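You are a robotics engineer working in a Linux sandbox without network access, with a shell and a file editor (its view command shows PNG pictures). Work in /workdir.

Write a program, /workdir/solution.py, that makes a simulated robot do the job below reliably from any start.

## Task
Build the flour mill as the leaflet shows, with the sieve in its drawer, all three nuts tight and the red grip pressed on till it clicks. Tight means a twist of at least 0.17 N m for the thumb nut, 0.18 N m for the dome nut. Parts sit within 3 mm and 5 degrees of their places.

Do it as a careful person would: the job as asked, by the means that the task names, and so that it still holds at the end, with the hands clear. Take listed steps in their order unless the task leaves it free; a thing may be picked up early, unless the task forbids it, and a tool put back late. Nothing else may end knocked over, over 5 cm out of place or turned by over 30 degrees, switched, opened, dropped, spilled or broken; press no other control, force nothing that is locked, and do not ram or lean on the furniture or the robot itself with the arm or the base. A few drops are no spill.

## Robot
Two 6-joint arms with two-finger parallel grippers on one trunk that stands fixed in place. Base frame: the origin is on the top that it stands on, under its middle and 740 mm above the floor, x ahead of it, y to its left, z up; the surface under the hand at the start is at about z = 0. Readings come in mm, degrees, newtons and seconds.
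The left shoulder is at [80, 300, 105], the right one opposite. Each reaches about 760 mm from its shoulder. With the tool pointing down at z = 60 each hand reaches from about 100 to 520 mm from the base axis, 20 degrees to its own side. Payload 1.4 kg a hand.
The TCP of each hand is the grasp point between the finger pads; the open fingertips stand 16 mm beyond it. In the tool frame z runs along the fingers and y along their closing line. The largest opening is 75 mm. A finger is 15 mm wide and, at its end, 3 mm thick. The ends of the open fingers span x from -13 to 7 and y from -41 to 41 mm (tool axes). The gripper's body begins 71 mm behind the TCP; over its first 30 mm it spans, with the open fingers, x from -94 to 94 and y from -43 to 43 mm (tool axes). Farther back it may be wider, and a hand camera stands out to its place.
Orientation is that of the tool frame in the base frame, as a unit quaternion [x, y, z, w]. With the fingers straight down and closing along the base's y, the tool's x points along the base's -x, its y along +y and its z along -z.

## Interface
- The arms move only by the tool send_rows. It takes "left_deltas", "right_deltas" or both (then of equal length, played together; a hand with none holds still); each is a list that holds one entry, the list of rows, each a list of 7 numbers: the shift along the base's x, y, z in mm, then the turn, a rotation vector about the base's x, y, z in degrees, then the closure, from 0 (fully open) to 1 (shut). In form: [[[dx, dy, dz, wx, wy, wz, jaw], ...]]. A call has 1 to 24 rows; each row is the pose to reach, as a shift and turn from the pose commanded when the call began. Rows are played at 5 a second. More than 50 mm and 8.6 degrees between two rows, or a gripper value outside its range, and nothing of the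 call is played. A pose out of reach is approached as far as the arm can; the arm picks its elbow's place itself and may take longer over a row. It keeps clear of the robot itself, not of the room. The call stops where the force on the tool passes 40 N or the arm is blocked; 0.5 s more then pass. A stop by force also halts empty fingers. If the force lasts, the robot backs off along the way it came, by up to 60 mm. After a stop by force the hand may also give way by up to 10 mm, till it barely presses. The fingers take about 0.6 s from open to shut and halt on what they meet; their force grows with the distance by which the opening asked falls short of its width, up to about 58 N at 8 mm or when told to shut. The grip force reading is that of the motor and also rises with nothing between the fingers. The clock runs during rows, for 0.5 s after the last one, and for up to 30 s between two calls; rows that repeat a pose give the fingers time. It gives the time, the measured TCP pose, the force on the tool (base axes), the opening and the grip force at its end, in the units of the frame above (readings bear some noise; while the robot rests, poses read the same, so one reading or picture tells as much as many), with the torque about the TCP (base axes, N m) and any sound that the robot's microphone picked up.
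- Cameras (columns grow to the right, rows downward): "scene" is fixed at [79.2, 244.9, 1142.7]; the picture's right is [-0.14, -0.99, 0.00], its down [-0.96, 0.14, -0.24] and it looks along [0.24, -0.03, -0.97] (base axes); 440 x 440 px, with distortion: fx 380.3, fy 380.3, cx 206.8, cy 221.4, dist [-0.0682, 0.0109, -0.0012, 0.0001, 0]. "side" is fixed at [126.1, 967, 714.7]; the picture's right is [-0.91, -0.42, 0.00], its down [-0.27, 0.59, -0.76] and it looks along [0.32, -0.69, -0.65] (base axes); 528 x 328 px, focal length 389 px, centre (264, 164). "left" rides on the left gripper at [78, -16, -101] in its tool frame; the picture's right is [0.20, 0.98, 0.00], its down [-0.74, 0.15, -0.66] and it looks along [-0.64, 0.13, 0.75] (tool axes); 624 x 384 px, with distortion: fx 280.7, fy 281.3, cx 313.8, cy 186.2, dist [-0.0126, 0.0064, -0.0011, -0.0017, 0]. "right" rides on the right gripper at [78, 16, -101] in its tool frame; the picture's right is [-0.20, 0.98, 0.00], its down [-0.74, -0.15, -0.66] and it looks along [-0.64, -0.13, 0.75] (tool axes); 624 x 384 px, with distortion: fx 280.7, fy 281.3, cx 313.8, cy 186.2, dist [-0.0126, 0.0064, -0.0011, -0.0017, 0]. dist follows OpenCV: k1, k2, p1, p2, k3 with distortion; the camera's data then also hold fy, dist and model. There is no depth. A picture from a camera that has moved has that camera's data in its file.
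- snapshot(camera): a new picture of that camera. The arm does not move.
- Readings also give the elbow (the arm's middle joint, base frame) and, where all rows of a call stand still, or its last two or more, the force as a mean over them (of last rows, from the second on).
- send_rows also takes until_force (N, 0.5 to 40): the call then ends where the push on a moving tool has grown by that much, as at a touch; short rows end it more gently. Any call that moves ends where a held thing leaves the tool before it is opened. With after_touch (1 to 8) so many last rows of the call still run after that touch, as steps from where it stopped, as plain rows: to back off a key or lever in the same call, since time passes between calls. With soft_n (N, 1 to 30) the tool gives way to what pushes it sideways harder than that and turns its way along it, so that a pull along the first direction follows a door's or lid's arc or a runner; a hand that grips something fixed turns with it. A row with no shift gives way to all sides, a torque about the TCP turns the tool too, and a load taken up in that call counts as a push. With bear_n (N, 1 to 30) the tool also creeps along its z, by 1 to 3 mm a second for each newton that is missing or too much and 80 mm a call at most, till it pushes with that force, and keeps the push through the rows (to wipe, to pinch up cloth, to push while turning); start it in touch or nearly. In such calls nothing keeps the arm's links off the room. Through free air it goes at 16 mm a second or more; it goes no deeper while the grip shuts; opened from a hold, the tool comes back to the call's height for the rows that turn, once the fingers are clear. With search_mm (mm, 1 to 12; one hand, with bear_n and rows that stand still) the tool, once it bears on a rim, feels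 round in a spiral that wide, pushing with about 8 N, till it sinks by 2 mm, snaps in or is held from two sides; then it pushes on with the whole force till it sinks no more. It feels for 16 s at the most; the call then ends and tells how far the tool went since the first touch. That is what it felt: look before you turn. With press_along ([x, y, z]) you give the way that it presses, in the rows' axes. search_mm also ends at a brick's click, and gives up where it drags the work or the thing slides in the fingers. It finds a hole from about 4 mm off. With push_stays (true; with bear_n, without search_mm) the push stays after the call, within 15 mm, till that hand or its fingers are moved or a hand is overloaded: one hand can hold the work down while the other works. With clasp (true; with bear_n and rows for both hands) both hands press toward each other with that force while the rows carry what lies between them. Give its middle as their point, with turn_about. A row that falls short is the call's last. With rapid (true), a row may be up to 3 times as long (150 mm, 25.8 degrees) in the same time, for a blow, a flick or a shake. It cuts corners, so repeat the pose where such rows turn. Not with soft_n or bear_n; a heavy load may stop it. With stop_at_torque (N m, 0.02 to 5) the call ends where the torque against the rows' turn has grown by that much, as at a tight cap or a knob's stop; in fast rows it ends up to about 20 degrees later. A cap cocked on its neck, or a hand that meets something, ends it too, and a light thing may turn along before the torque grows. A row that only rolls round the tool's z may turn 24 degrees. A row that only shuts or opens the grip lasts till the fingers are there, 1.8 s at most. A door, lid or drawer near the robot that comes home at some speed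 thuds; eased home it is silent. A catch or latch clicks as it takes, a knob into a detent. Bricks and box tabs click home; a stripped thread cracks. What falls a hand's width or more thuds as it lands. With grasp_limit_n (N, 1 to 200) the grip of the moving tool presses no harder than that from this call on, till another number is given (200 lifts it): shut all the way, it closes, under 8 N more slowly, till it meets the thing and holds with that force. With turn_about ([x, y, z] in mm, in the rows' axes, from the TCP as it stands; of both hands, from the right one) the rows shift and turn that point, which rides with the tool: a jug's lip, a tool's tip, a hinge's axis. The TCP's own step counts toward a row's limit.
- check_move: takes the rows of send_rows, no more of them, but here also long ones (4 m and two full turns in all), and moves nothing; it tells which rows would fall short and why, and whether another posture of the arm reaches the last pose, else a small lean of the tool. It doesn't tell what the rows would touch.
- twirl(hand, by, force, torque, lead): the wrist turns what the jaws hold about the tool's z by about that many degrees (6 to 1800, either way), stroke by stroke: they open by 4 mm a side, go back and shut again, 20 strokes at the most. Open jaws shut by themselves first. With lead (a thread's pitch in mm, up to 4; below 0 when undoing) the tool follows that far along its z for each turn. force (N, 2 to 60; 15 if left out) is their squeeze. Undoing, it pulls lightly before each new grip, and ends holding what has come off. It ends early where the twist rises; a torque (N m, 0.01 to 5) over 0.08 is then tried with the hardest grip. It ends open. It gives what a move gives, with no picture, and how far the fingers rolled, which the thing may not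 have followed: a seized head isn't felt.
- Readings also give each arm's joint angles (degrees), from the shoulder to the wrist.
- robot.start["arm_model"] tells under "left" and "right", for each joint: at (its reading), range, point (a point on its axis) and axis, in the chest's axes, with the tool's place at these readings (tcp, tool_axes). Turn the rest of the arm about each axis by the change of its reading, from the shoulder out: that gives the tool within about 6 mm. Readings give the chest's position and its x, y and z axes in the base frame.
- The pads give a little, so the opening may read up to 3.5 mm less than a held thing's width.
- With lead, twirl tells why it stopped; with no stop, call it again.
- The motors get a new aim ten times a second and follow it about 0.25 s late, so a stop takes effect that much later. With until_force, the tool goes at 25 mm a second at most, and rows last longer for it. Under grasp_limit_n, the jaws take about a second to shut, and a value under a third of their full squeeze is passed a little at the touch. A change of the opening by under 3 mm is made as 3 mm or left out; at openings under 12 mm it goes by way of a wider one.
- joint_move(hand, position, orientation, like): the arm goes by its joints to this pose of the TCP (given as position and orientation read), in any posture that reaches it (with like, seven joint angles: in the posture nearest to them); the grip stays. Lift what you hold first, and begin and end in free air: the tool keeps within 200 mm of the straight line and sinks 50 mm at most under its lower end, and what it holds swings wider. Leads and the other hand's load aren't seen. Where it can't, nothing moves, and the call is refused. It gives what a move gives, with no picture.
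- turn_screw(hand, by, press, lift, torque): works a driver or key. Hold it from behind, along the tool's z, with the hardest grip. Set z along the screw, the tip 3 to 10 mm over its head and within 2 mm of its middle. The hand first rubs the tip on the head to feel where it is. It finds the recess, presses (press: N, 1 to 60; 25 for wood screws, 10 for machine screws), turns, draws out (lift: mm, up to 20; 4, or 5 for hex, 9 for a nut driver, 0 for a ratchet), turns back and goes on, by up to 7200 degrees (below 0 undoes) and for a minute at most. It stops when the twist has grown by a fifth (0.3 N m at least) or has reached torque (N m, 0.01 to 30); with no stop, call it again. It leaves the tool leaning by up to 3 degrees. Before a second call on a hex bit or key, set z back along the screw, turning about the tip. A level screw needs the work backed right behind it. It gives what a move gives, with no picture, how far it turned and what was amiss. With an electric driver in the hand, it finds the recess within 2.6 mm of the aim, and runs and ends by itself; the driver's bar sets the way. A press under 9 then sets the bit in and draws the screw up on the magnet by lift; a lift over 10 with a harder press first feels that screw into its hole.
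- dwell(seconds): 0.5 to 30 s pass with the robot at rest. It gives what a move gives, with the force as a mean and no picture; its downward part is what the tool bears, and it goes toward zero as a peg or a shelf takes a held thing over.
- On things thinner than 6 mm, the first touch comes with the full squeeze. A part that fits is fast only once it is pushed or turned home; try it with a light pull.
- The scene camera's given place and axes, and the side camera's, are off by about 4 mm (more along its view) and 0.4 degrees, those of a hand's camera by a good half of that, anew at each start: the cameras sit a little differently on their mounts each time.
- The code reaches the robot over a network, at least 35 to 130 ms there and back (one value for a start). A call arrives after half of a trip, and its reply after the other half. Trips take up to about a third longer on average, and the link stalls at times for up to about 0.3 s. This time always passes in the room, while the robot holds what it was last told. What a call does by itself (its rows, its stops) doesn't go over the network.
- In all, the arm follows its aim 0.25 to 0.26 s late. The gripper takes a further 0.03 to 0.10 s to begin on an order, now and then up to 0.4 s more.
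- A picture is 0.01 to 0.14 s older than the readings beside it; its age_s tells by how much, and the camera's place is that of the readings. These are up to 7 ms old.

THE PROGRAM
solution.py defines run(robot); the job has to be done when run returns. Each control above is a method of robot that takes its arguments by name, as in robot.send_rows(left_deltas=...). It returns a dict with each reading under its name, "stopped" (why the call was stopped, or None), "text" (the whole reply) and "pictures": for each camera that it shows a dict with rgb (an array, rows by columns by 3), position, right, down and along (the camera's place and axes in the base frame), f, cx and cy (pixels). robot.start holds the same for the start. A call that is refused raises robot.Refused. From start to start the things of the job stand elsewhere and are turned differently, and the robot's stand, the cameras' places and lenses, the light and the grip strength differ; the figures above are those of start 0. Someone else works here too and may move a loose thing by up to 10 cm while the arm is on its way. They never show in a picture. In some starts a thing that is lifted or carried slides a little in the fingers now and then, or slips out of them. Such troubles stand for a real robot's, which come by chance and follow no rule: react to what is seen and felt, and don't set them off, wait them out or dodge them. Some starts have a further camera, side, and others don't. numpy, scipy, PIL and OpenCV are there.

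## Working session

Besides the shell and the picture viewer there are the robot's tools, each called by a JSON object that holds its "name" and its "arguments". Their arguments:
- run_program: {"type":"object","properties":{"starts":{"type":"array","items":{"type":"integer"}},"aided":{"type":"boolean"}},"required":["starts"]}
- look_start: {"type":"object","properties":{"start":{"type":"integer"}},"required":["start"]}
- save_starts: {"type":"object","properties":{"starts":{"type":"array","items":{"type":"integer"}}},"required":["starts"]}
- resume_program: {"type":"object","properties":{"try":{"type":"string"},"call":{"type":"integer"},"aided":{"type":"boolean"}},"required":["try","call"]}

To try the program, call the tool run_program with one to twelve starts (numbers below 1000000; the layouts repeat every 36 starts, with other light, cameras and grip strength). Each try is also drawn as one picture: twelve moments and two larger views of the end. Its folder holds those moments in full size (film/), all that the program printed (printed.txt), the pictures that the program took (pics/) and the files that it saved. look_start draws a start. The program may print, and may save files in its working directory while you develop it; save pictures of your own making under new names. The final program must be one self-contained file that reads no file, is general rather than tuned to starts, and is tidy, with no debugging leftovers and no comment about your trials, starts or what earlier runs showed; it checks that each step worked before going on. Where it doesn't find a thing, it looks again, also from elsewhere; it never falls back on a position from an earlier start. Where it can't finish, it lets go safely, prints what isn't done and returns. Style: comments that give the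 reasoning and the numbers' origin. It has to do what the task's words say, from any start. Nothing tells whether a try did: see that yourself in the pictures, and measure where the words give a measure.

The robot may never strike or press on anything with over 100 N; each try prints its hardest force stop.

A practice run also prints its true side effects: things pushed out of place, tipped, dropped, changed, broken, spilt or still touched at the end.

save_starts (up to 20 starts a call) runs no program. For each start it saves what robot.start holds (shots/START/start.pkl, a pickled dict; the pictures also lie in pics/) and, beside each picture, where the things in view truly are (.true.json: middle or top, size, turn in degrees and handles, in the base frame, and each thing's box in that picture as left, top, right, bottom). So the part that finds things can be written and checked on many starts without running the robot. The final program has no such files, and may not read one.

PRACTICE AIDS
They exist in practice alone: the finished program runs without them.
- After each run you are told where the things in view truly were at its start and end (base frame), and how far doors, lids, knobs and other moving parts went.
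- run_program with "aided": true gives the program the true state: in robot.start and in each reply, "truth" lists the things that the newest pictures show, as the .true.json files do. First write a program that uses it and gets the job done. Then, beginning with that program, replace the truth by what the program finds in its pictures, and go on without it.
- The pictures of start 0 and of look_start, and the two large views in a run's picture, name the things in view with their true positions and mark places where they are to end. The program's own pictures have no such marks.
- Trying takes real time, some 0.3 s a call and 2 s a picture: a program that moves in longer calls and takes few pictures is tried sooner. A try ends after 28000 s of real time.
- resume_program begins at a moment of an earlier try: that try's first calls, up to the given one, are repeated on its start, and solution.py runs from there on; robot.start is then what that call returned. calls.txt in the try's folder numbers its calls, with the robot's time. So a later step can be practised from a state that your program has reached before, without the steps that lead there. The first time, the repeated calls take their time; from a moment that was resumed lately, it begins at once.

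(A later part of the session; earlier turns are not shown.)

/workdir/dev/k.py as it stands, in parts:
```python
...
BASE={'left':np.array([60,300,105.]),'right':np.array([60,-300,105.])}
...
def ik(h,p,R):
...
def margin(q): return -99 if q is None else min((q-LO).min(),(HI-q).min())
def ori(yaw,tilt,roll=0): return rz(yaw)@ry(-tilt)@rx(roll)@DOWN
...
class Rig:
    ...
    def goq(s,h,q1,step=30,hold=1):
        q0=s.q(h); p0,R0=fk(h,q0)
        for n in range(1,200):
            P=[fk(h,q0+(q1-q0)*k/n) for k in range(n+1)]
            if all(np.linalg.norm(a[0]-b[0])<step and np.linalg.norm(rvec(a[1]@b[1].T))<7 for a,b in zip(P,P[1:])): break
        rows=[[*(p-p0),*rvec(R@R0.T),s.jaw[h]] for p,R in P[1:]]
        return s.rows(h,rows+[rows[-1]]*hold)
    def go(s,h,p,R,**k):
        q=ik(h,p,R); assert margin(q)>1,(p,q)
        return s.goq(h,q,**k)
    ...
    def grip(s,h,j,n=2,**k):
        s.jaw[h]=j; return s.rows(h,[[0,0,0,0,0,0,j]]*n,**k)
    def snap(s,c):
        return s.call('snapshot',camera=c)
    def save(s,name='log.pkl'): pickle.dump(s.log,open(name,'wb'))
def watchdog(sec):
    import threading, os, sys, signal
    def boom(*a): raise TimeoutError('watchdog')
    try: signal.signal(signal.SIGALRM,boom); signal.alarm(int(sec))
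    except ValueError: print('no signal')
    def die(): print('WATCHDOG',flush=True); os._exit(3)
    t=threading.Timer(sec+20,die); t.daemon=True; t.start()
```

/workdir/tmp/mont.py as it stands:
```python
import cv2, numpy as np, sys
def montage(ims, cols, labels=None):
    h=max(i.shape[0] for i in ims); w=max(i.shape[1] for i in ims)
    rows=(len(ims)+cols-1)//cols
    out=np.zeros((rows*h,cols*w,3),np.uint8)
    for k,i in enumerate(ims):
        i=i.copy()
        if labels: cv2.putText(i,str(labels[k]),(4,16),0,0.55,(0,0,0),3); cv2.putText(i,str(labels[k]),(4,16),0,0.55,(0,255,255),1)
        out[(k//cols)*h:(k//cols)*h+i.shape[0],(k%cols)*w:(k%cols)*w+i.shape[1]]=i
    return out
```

View /workdir/tmp/a.png

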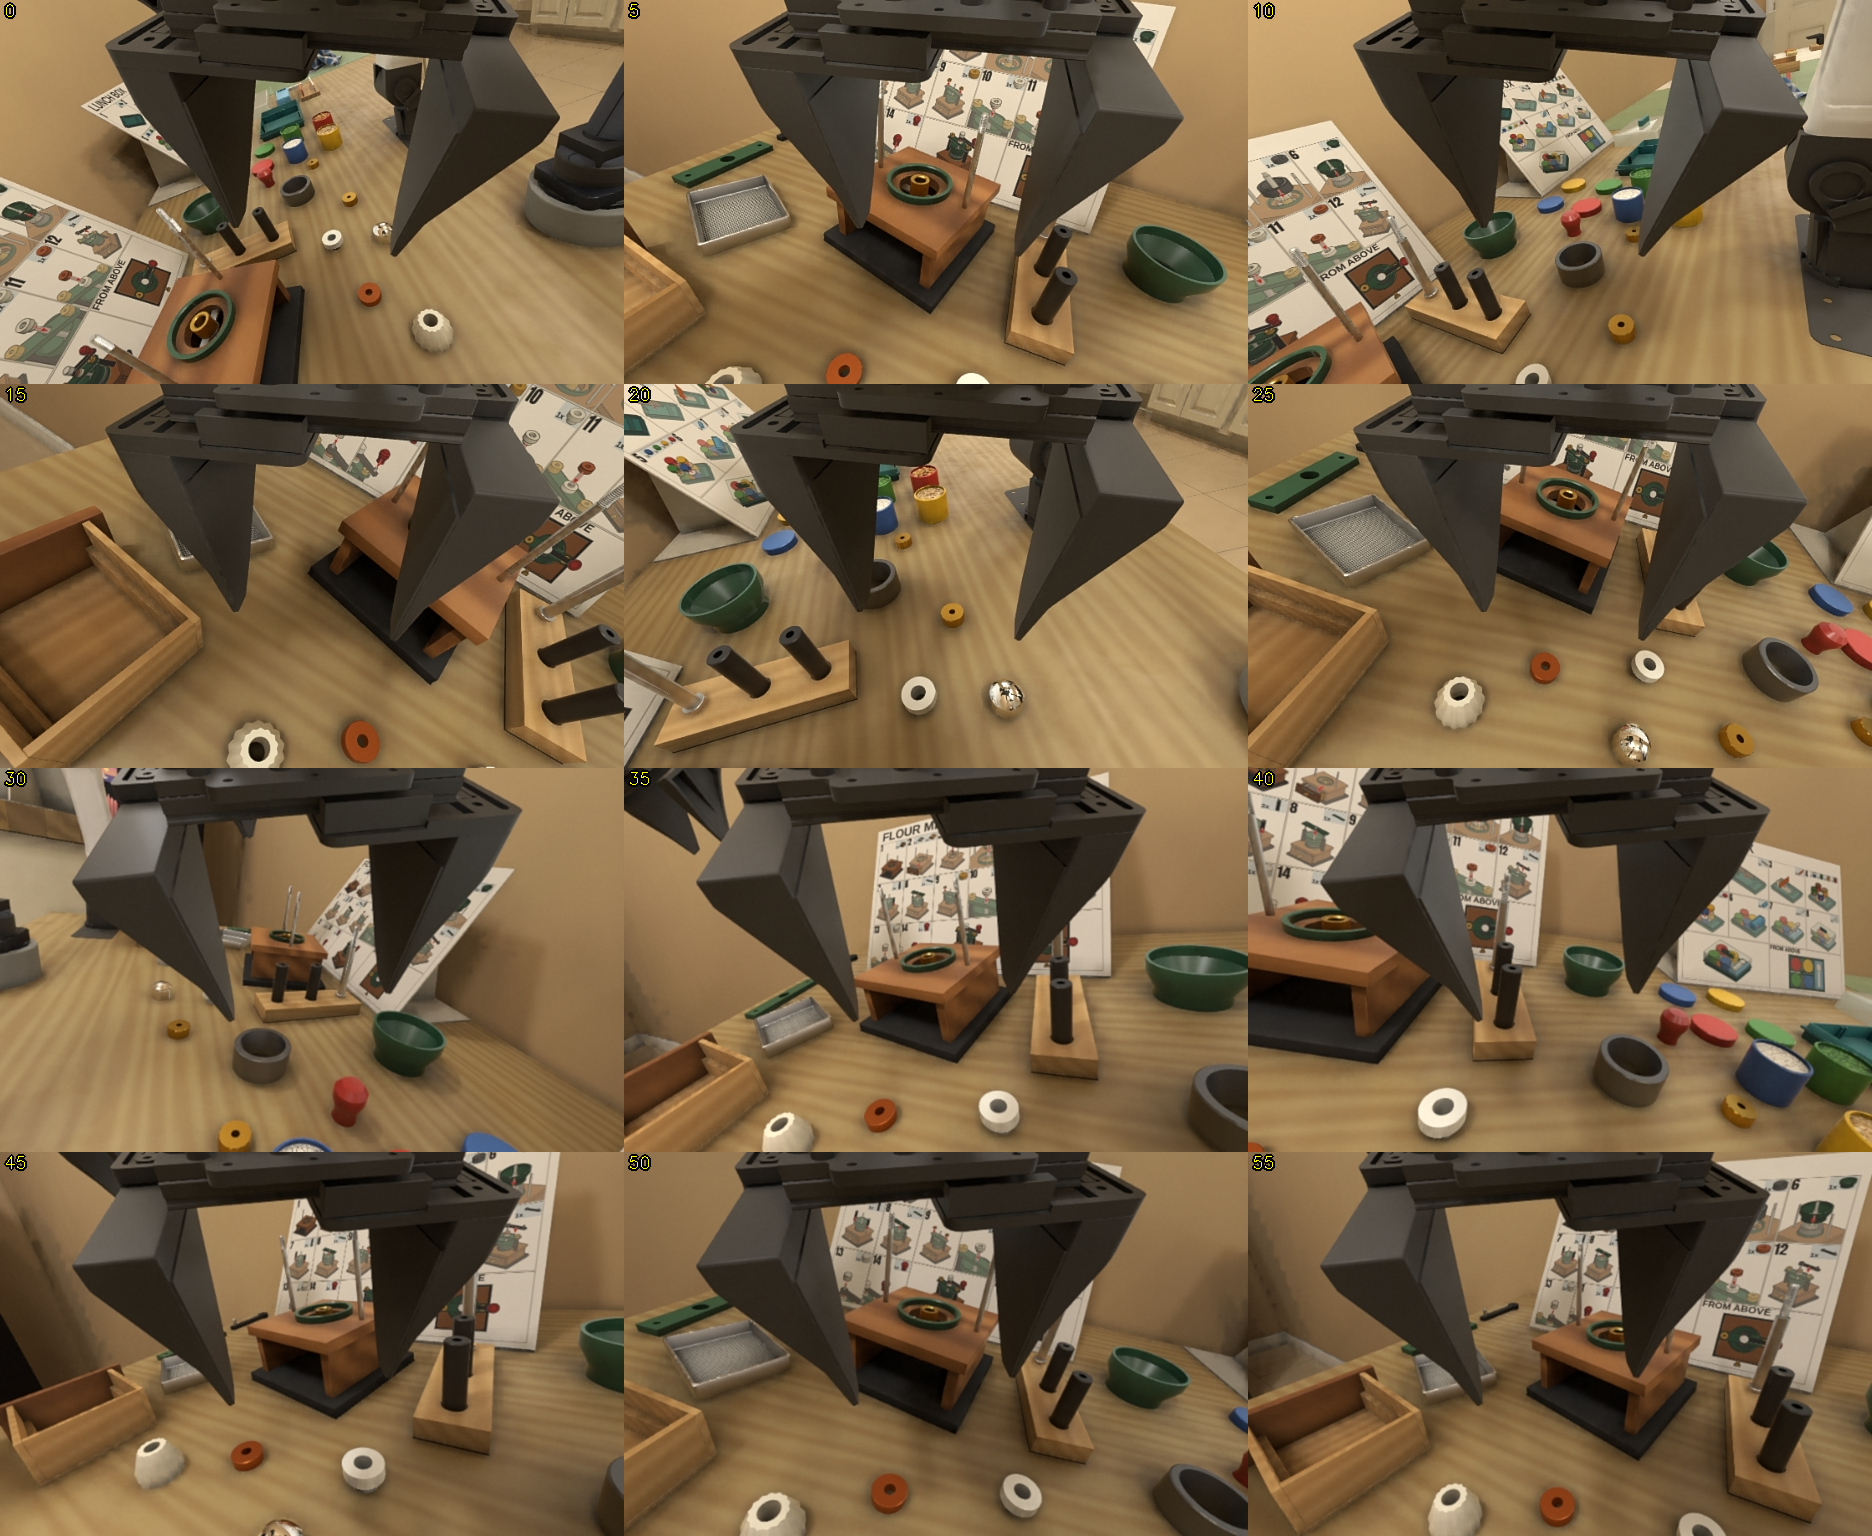

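```bash
cd /workdir; cat > solution.py <<'E'
import sys; sys.path.insert(0,'/workdir/dev')
from k import *
def run(robot):
    watchdog(400)
    g=Rig(robot)
    def home(h): g.go(h,BASE[h]+[300,0,160],ori(0,35))
    def look(h,tgt,tilt,dyaw=0,up=30,back=15,tag=''):
        tgt=np.array(tgt,float); az=np.degrees(np.arctan2(*(tgt-BASE[h])[1::-1])); R=ori(az+dyaw,tilt)
        p=tgt+R@[back,0,-up]; q=ik(h,p,R)
        if margin(q)<3: print('skip',tag,q); return
        hi=ik(h,p+[0,0,70],R)
        if margin(hi)>3: g.goq(h,hi)
        g.goq(h,q,hold=2); r=g.snap(h); r['tag']=tag
        if margin(hi)>3: g.goq(h,hi)
    try:
        for h in BASE: home(h)
        for h in BASE:
            for j in (0,0.33,0.66,1):
                g.grip(h,j,5); r=g.snap(h); r['tag']=f'jaw{j}'; r['w']=g.r[h+'_gripper_width']
            g.grip(h,0,4)
        h='left'
        look(h,[567,356,12],20,0,40,5,'crank'); look(h,[567,356,12],15,50,40,5,'crank'); look(h,[600,356,12],15,0,35,-20,'crank');look(h,[530,356,12],0,0,35,-20,'crank')
        look(h,[415,353,5],0,0,50,0,'bridge'); look(h,[415,353,5],10,80,40,0,'bridge')
        look(h,[342,238,10],0,0,60,0,'sieve'); look(h,[342,238,10],20,70,60,0,'sieve')
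        look(h,[197,226,40],-10,0,70,0,'drawer'); look(h,[197,226,40],10,-60,70,0,'drawer');  look(h,[197,226,40],20,80,80,0,'drawer')
        look(h,[207,77,26],-15,0,35,0,'cone'); look(h,[207,77,26],35,30,35,0,'cone')
        look(h,[252,18,10],-10,0,35,0,'spacer'); look(h,[252,18,10],40,20,35,0,'spacer')
        g.go(h,[250,120,200],ori(-40,25))
        look(h,[416,40,80],15,30,110,-25,'case')
        look(h,[350,50,35],40,35,70,20,'casefront')
        g.go(h,[250,120,200],ori(-40,25)); home(h)
        for y in (160,60):
            for x,z in ((510,250),(540,300)):
                q=ik(h,[x,y,z],ori(-15,50))
                if margin(q)>3: g.goq(h,q); g.snap(h)['tag']='leaf'
        home(h)
        h='right'
        look(h,[274,-310,12],0,0,35,0,'nut'); look(h,[231,-156,12],40,0,30,0,'nut')
        look(h,[314,-223,28],-10,0,40,0,'ring'); look(h,[314,-223,28],35,10,40,0,'ring')
        look(h,[207,-59,20],0,0,35,0,'dome'); look(h,[207,-59,20],45,-10,30,0,'dome')
        look(h,[275,-75,18],-10,0,35,0,'bush'); look(h,[275,-75,12],50,10,30,0,'bush')
        look(h,[385,-290,35],0,0,40,0,'grip'); look(h,[385,-290,35],40,0,40,0,'grip')
        look(h,[493,-241,46],0,0,50,0,'hopper'); look(h,[493,-241,46],40,0,60,0,'hopper')
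        g.go(h,[380,-200,200],ori(30,30))
        look(h,[361,-114,77],10,0,40,0,'pillar'); 
        g.go(h,[380,-200,200],ori(30,30))
        look(h,[473,-106,110],35,20,50,0,'shaft'); look(h,[473,-106,140],20,20,30,0,'shaft'); look(h,[473,-106,60],40,30,70,10,'shaft')
        g.go(h,[380,-200,230],ori(30,30))
        for y in (-130,-40):
            for x,z in ((510,250),(540,300)):
                q=ik(h,[x,y,z],ori(15,50))
                if margin(q)>3: g.goq(h,q); g.snap(h)['tag']='leaf'
        home(h)
        g.go('right',[250,-130,260],ori(90,50))
        for yaw in (0,-60,-110,50):
            g.go('left',[230,130,150],ori(yaw,8)); g.snap('right')['tag']='hand'; g.snap('side')['tag']='hand'
    finally: g.save()
E
```

```text
(no output)
```

{"name": "run_program", "arguments": {"starts": [9]}}

```text
start 9: the program ran to its end; ended at 205 s after 151 calls; force stops 0; side effects: none; picture: runs/007_start9/film.png
truly, at the start (base frame, mm): mill case middle [416.0, 40.0, 85.0], turned -101.0 degrees; flour drawer middle [197.0, 226.0, 24.0], turned 175.0 degrees; flour sieve middle [342.0, 238.0, 10.0], turned -28.0 degrees; mill shaft middle [473.0, -106.0, 72.0], turned -86.0 degrees; grinding cone middle [207.0, 77.0, 13.0], turned 136.0 degrees; grinding ring middle [314.0, -223.0, 14.0], turned -106.0 degrees; mill hopper middle [493.0, -241.0, 23.0], turned -1.0 degrees; pillar middle [361.0, -114.0, 41.0], turned -86.0 degrees; pillar middle [417.0, -110.0, 41.0], turned -86.0 degrees; bridge bar middle [415.0, 353.0, 5.0], turned -180.0 degrees; bearing bush middle [275.0, -75.0, 9.0], turned 1.0 degrees; copper spacer middle [252.0, 18.0, 5.0], turned 162.0 degrees; crank middle [567.0, 356.0, 12.0], turned 178.0 degrees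; thumb nut middle [231.0, -156.0, 6.0], turned -3.0 degrees; thumb nut middle [274.0, -310.0, 6.0], turned -167.0 degrees; dome nut middle [207.0, -59.0, 12.0], turned 10.0 degrees
truly, at the end (base frame, mm): mill case middle [416.0, 40.0, 85.0], turned -101.0 degrees; flour drawer middle [197.0, 226.0, 24.0], turned 175.0 degrees; flour sieve middle [342.0, 238.0, 10.0], turned -28.0 degrees; mill shaft middle [473.0, -106.0, 72.0], turned -86.0 degrees; grinding cone middle [207.0, 77.0, 13.0], turned 136.0 degrees; grinding ring middle [314.0, -223.0, 14.0], turned -106.0 degrees; mill hopper middle [493.0, -241.0, 23.0], turned -1.0 degrees; pillar middle [361.0, -114.0, 41.0], turned -86.0 degrees; pillar middle [417.0, -110.0, 41.0], turned -86.0 degrees; bridge bar middle [415.0, 353.0, 5.0], turned -180.0 degrees; bearing bush middle [275.0, -75.0, 9.0], turned 1.0 degrees; copper spacer middle [252.0, 18.0, 5.0], turned 162.0 degrees; crank middle [567.0, 356.0, 12.0], turned 178.0 degrees; thumb nut middle [231.0, -156.0, 6.0], turned -3.0 degrees; thumb nut middle [274.0, -310.0, 6.0], turned -167.0 degrees; dome nut middle [207.0, -59.0, 12.0], turned 10.0 degrees
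skip crank None
skip crank None
skip case None
   ! send_rows None ["right hand out of reach, approached as far as the arm can: row 9 (row 9: the arm would meet the robot's body; short by 11.0 mm and 4.0 degrees)"]
   ! send_rows None ["right hand out of reach, approached as far as the arm can: row 1 (row 1: the arm would meet the robot's body; short by 25.0 mm and 1.0 degrees)"]
   ! send_rows None ["right hand out of reach, approached as far as the arm can: row 1 (row 1: the arm would meet the robot's body; short by 11.0 mm and 4.0 degrees)"]
skip hopper [  7.76  60.97  18.64 100.39  -0.    -0.  ]
```

```bash
cd /workdir; export PYTHONPATH=$PYTHONPATH:/workdir/tmp:/workdir/dev; python3 -c "
from mont import *
import pickle
L=pickle.load(open('runs/007_start9/log.pkl','rb'))
S=[r for n,k,r in L if n=='snapshot']
print([(i,r['tag']) for i,r in enumerate(S)])
ims=[list(r['pictures'].values())[0]['rgb'][::-1,::-1,::-1] for r in S]
def M(idx,f,c=3,fx=1): cv2.imwrite(f,cv2.resize(montage([ims[i] for i in idx],c,idx),None,fx=fx,fy=fx,interpolation=cv2.INTER_CUBIC))
M([8,9,10,11,12,13,14,15,16,21,39,40],'tmp/a.png')
idx=[i for i,r in enumerate(S) if r['tag'] in('cone','spacer','nut','ring','dome','bush','grip','hopper','pillar')]
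cv2.imwrite('tmp/b.png',montage([cv2.resize(ims[i][175:375,212:412],None,fx=1.9,fy=1.9,interpolation=cv2.INTER_CUBIC) for i in idx if S[i]['tag']!='x'],5,idx))
"
```

```text
[(0, 'jaw0'), (1, 'jaw0.33'), (2, 'jaw0.66'), (3, 'jaw1'), (4, 'jaw0'), (5, 'jaw0.33'), (6, 'jaw0.66'), (7, 'jaw1'), (8, 'crank'), (9, 'crank'), (10, 'bridge'), (11, 'bridge'), (12, 'sieve'), (13, 'sieve'), (14, 'drawer'), (15, 'drawer'), (16, 'drawer'), (17, 'cone'), (18, 'cone'), (19, 'spacer'), (20, 'spacer'), (21, 'casefront'), (22, 'leaf'), (23, 'leaf'), (24, 'leaf'), (25, 'nut'), (26, 'nut'), (27, 'ring'), (28, 'ring'), (29, 'dome'), (30, 'dome'), (31, 'bush'), (32, 'bush'), (33, 'grip'), (34, 'grip'), (35, 'hopper'), (36, 'pillar'), (37, 'shaft'), (38, 'shaft'), (39, 'shaft'), (40, 'leaf'), (41, 'leaf'), (42, 'leaf'), (43, 'hand'), (44, 'hand'), (45, 'hand'), (46, 'hand'), (47, 'hand'), (48, 'hand'), (49, 'hand'), (50, 'hand')]
```

View /workdir/tmp/a.png

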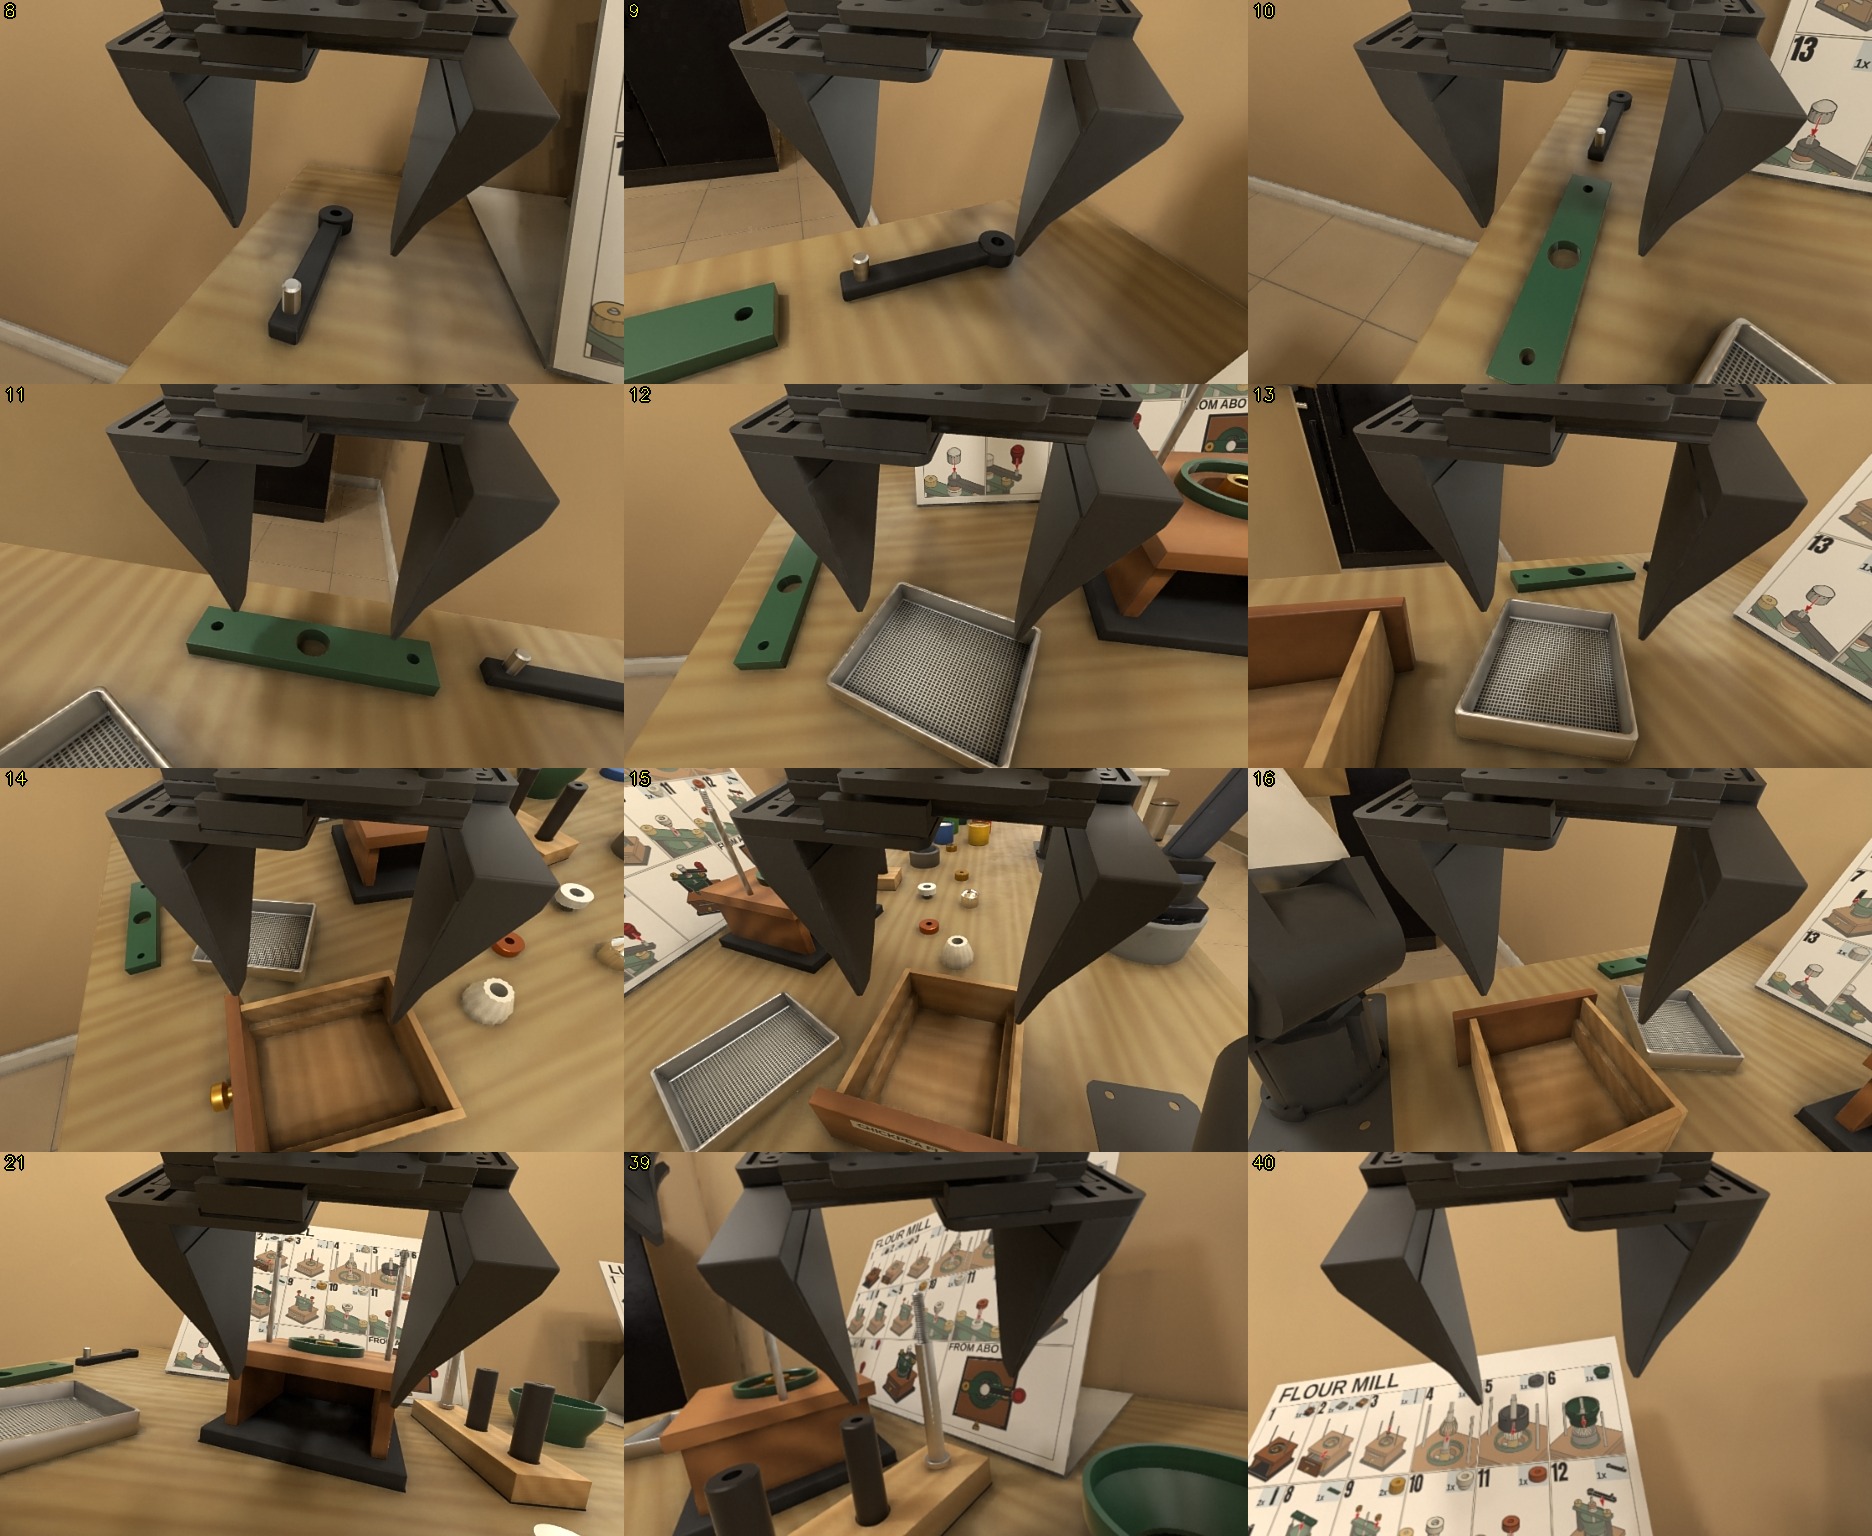

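View /workdir/tmp/b.png

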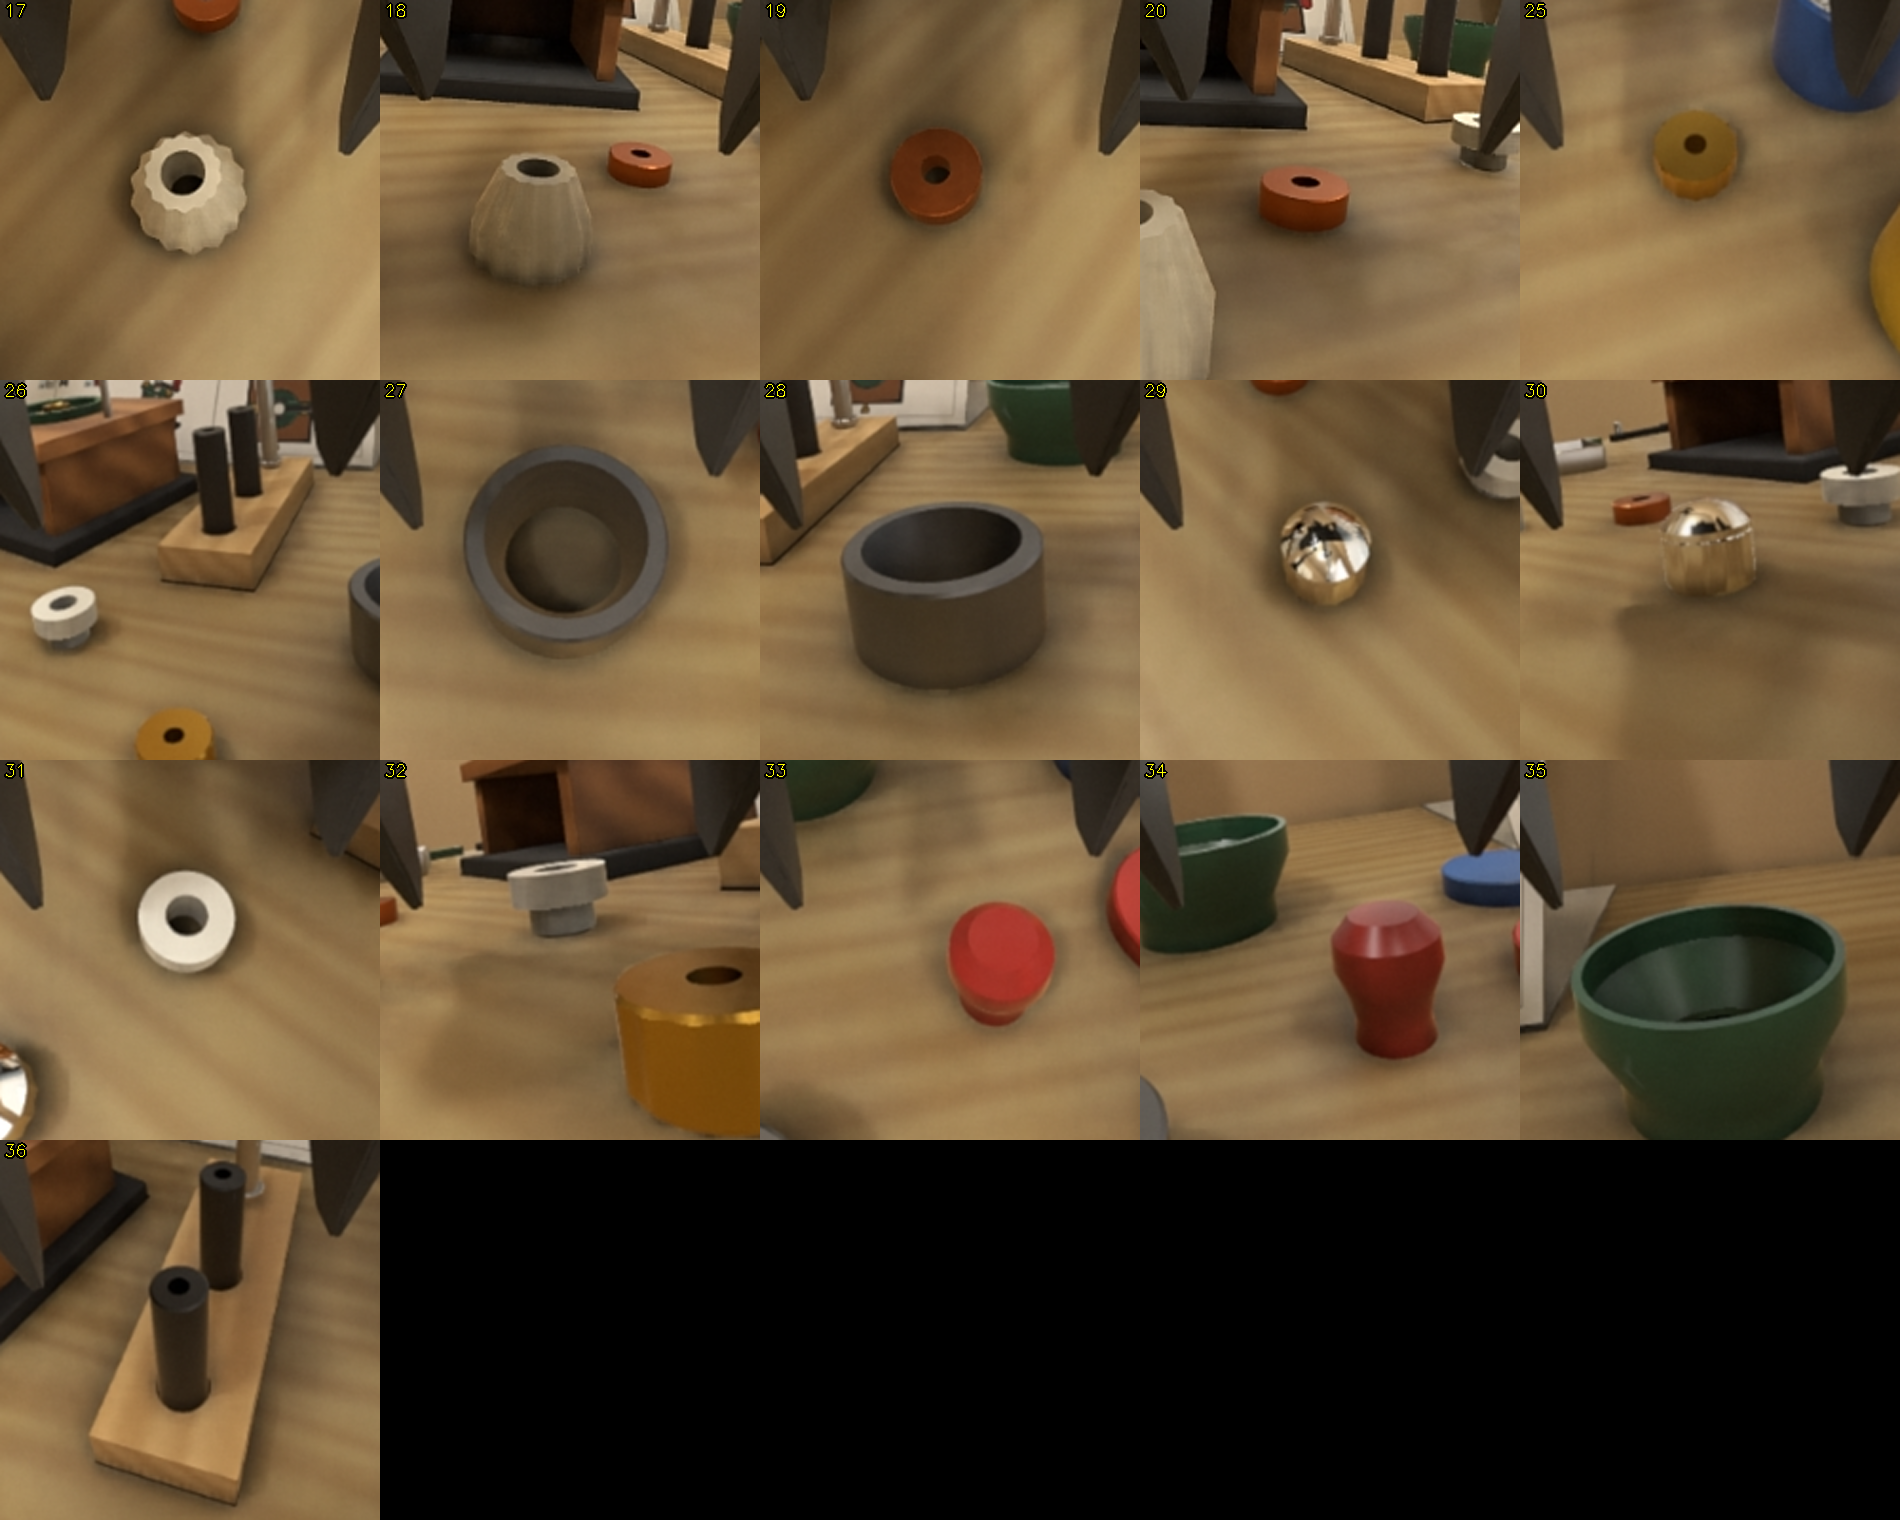

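```bash
cd /workdir; export PYTHONPATH=$PYTHONPATH:/workdir/tmp:/workdir/dev; python3 -c "
from mont import *
import pickle
L=pickle.load(open('runs/007_start9/log.pkl','rb'))
S=[r for n,k,r in L if n=='snapshot']
ims=[list(r['pictures'].values())[0]['rgb'][::-1,::-1,::-1] for r in S]
def M(idx,f,c=3,fx=1): cv2.imwrite(f,cv2.resize(montage([ims[i] for i in idx],c,idx),None,fx=fx,fy=fx,interpolation=cv2.INTER_CUBIC))
a=[ims[i] for i in (43,45,47,49)]+[cv2.resize(ims[i][::-1,::-1][40:240,150:470],(624,384),interpolation=cv2.INTER_CUBIC) for i in (44,46,48,50)]+[cv2.resize(ims[i][170:362,y:y+312],(624,384),interpolation=cv2.INTER_CUBIC) for i,y in ((22,200),(24,200),(41,100),(42,100))]
cv2.imwrite('tmp/a.png',montage(a,3))
print([r.get('w') for r in S[:8]])
g=lambda i:np.clip((i/255.)**0.6*255,0,255).astype(np.uint8)
cv2.imwrite('tmp/b.png',montage([cv2.resize(g(ims[i][:280,90:580]),None,fx=2,fy=2,interpolation=cv2.INTER_CUBIC) for i in (0,1,2,3)],2))
"
```

```text
[75.1, 50.0, 25.9, 0.0, 75.1, 50.0, 25.9, 0.0]
```

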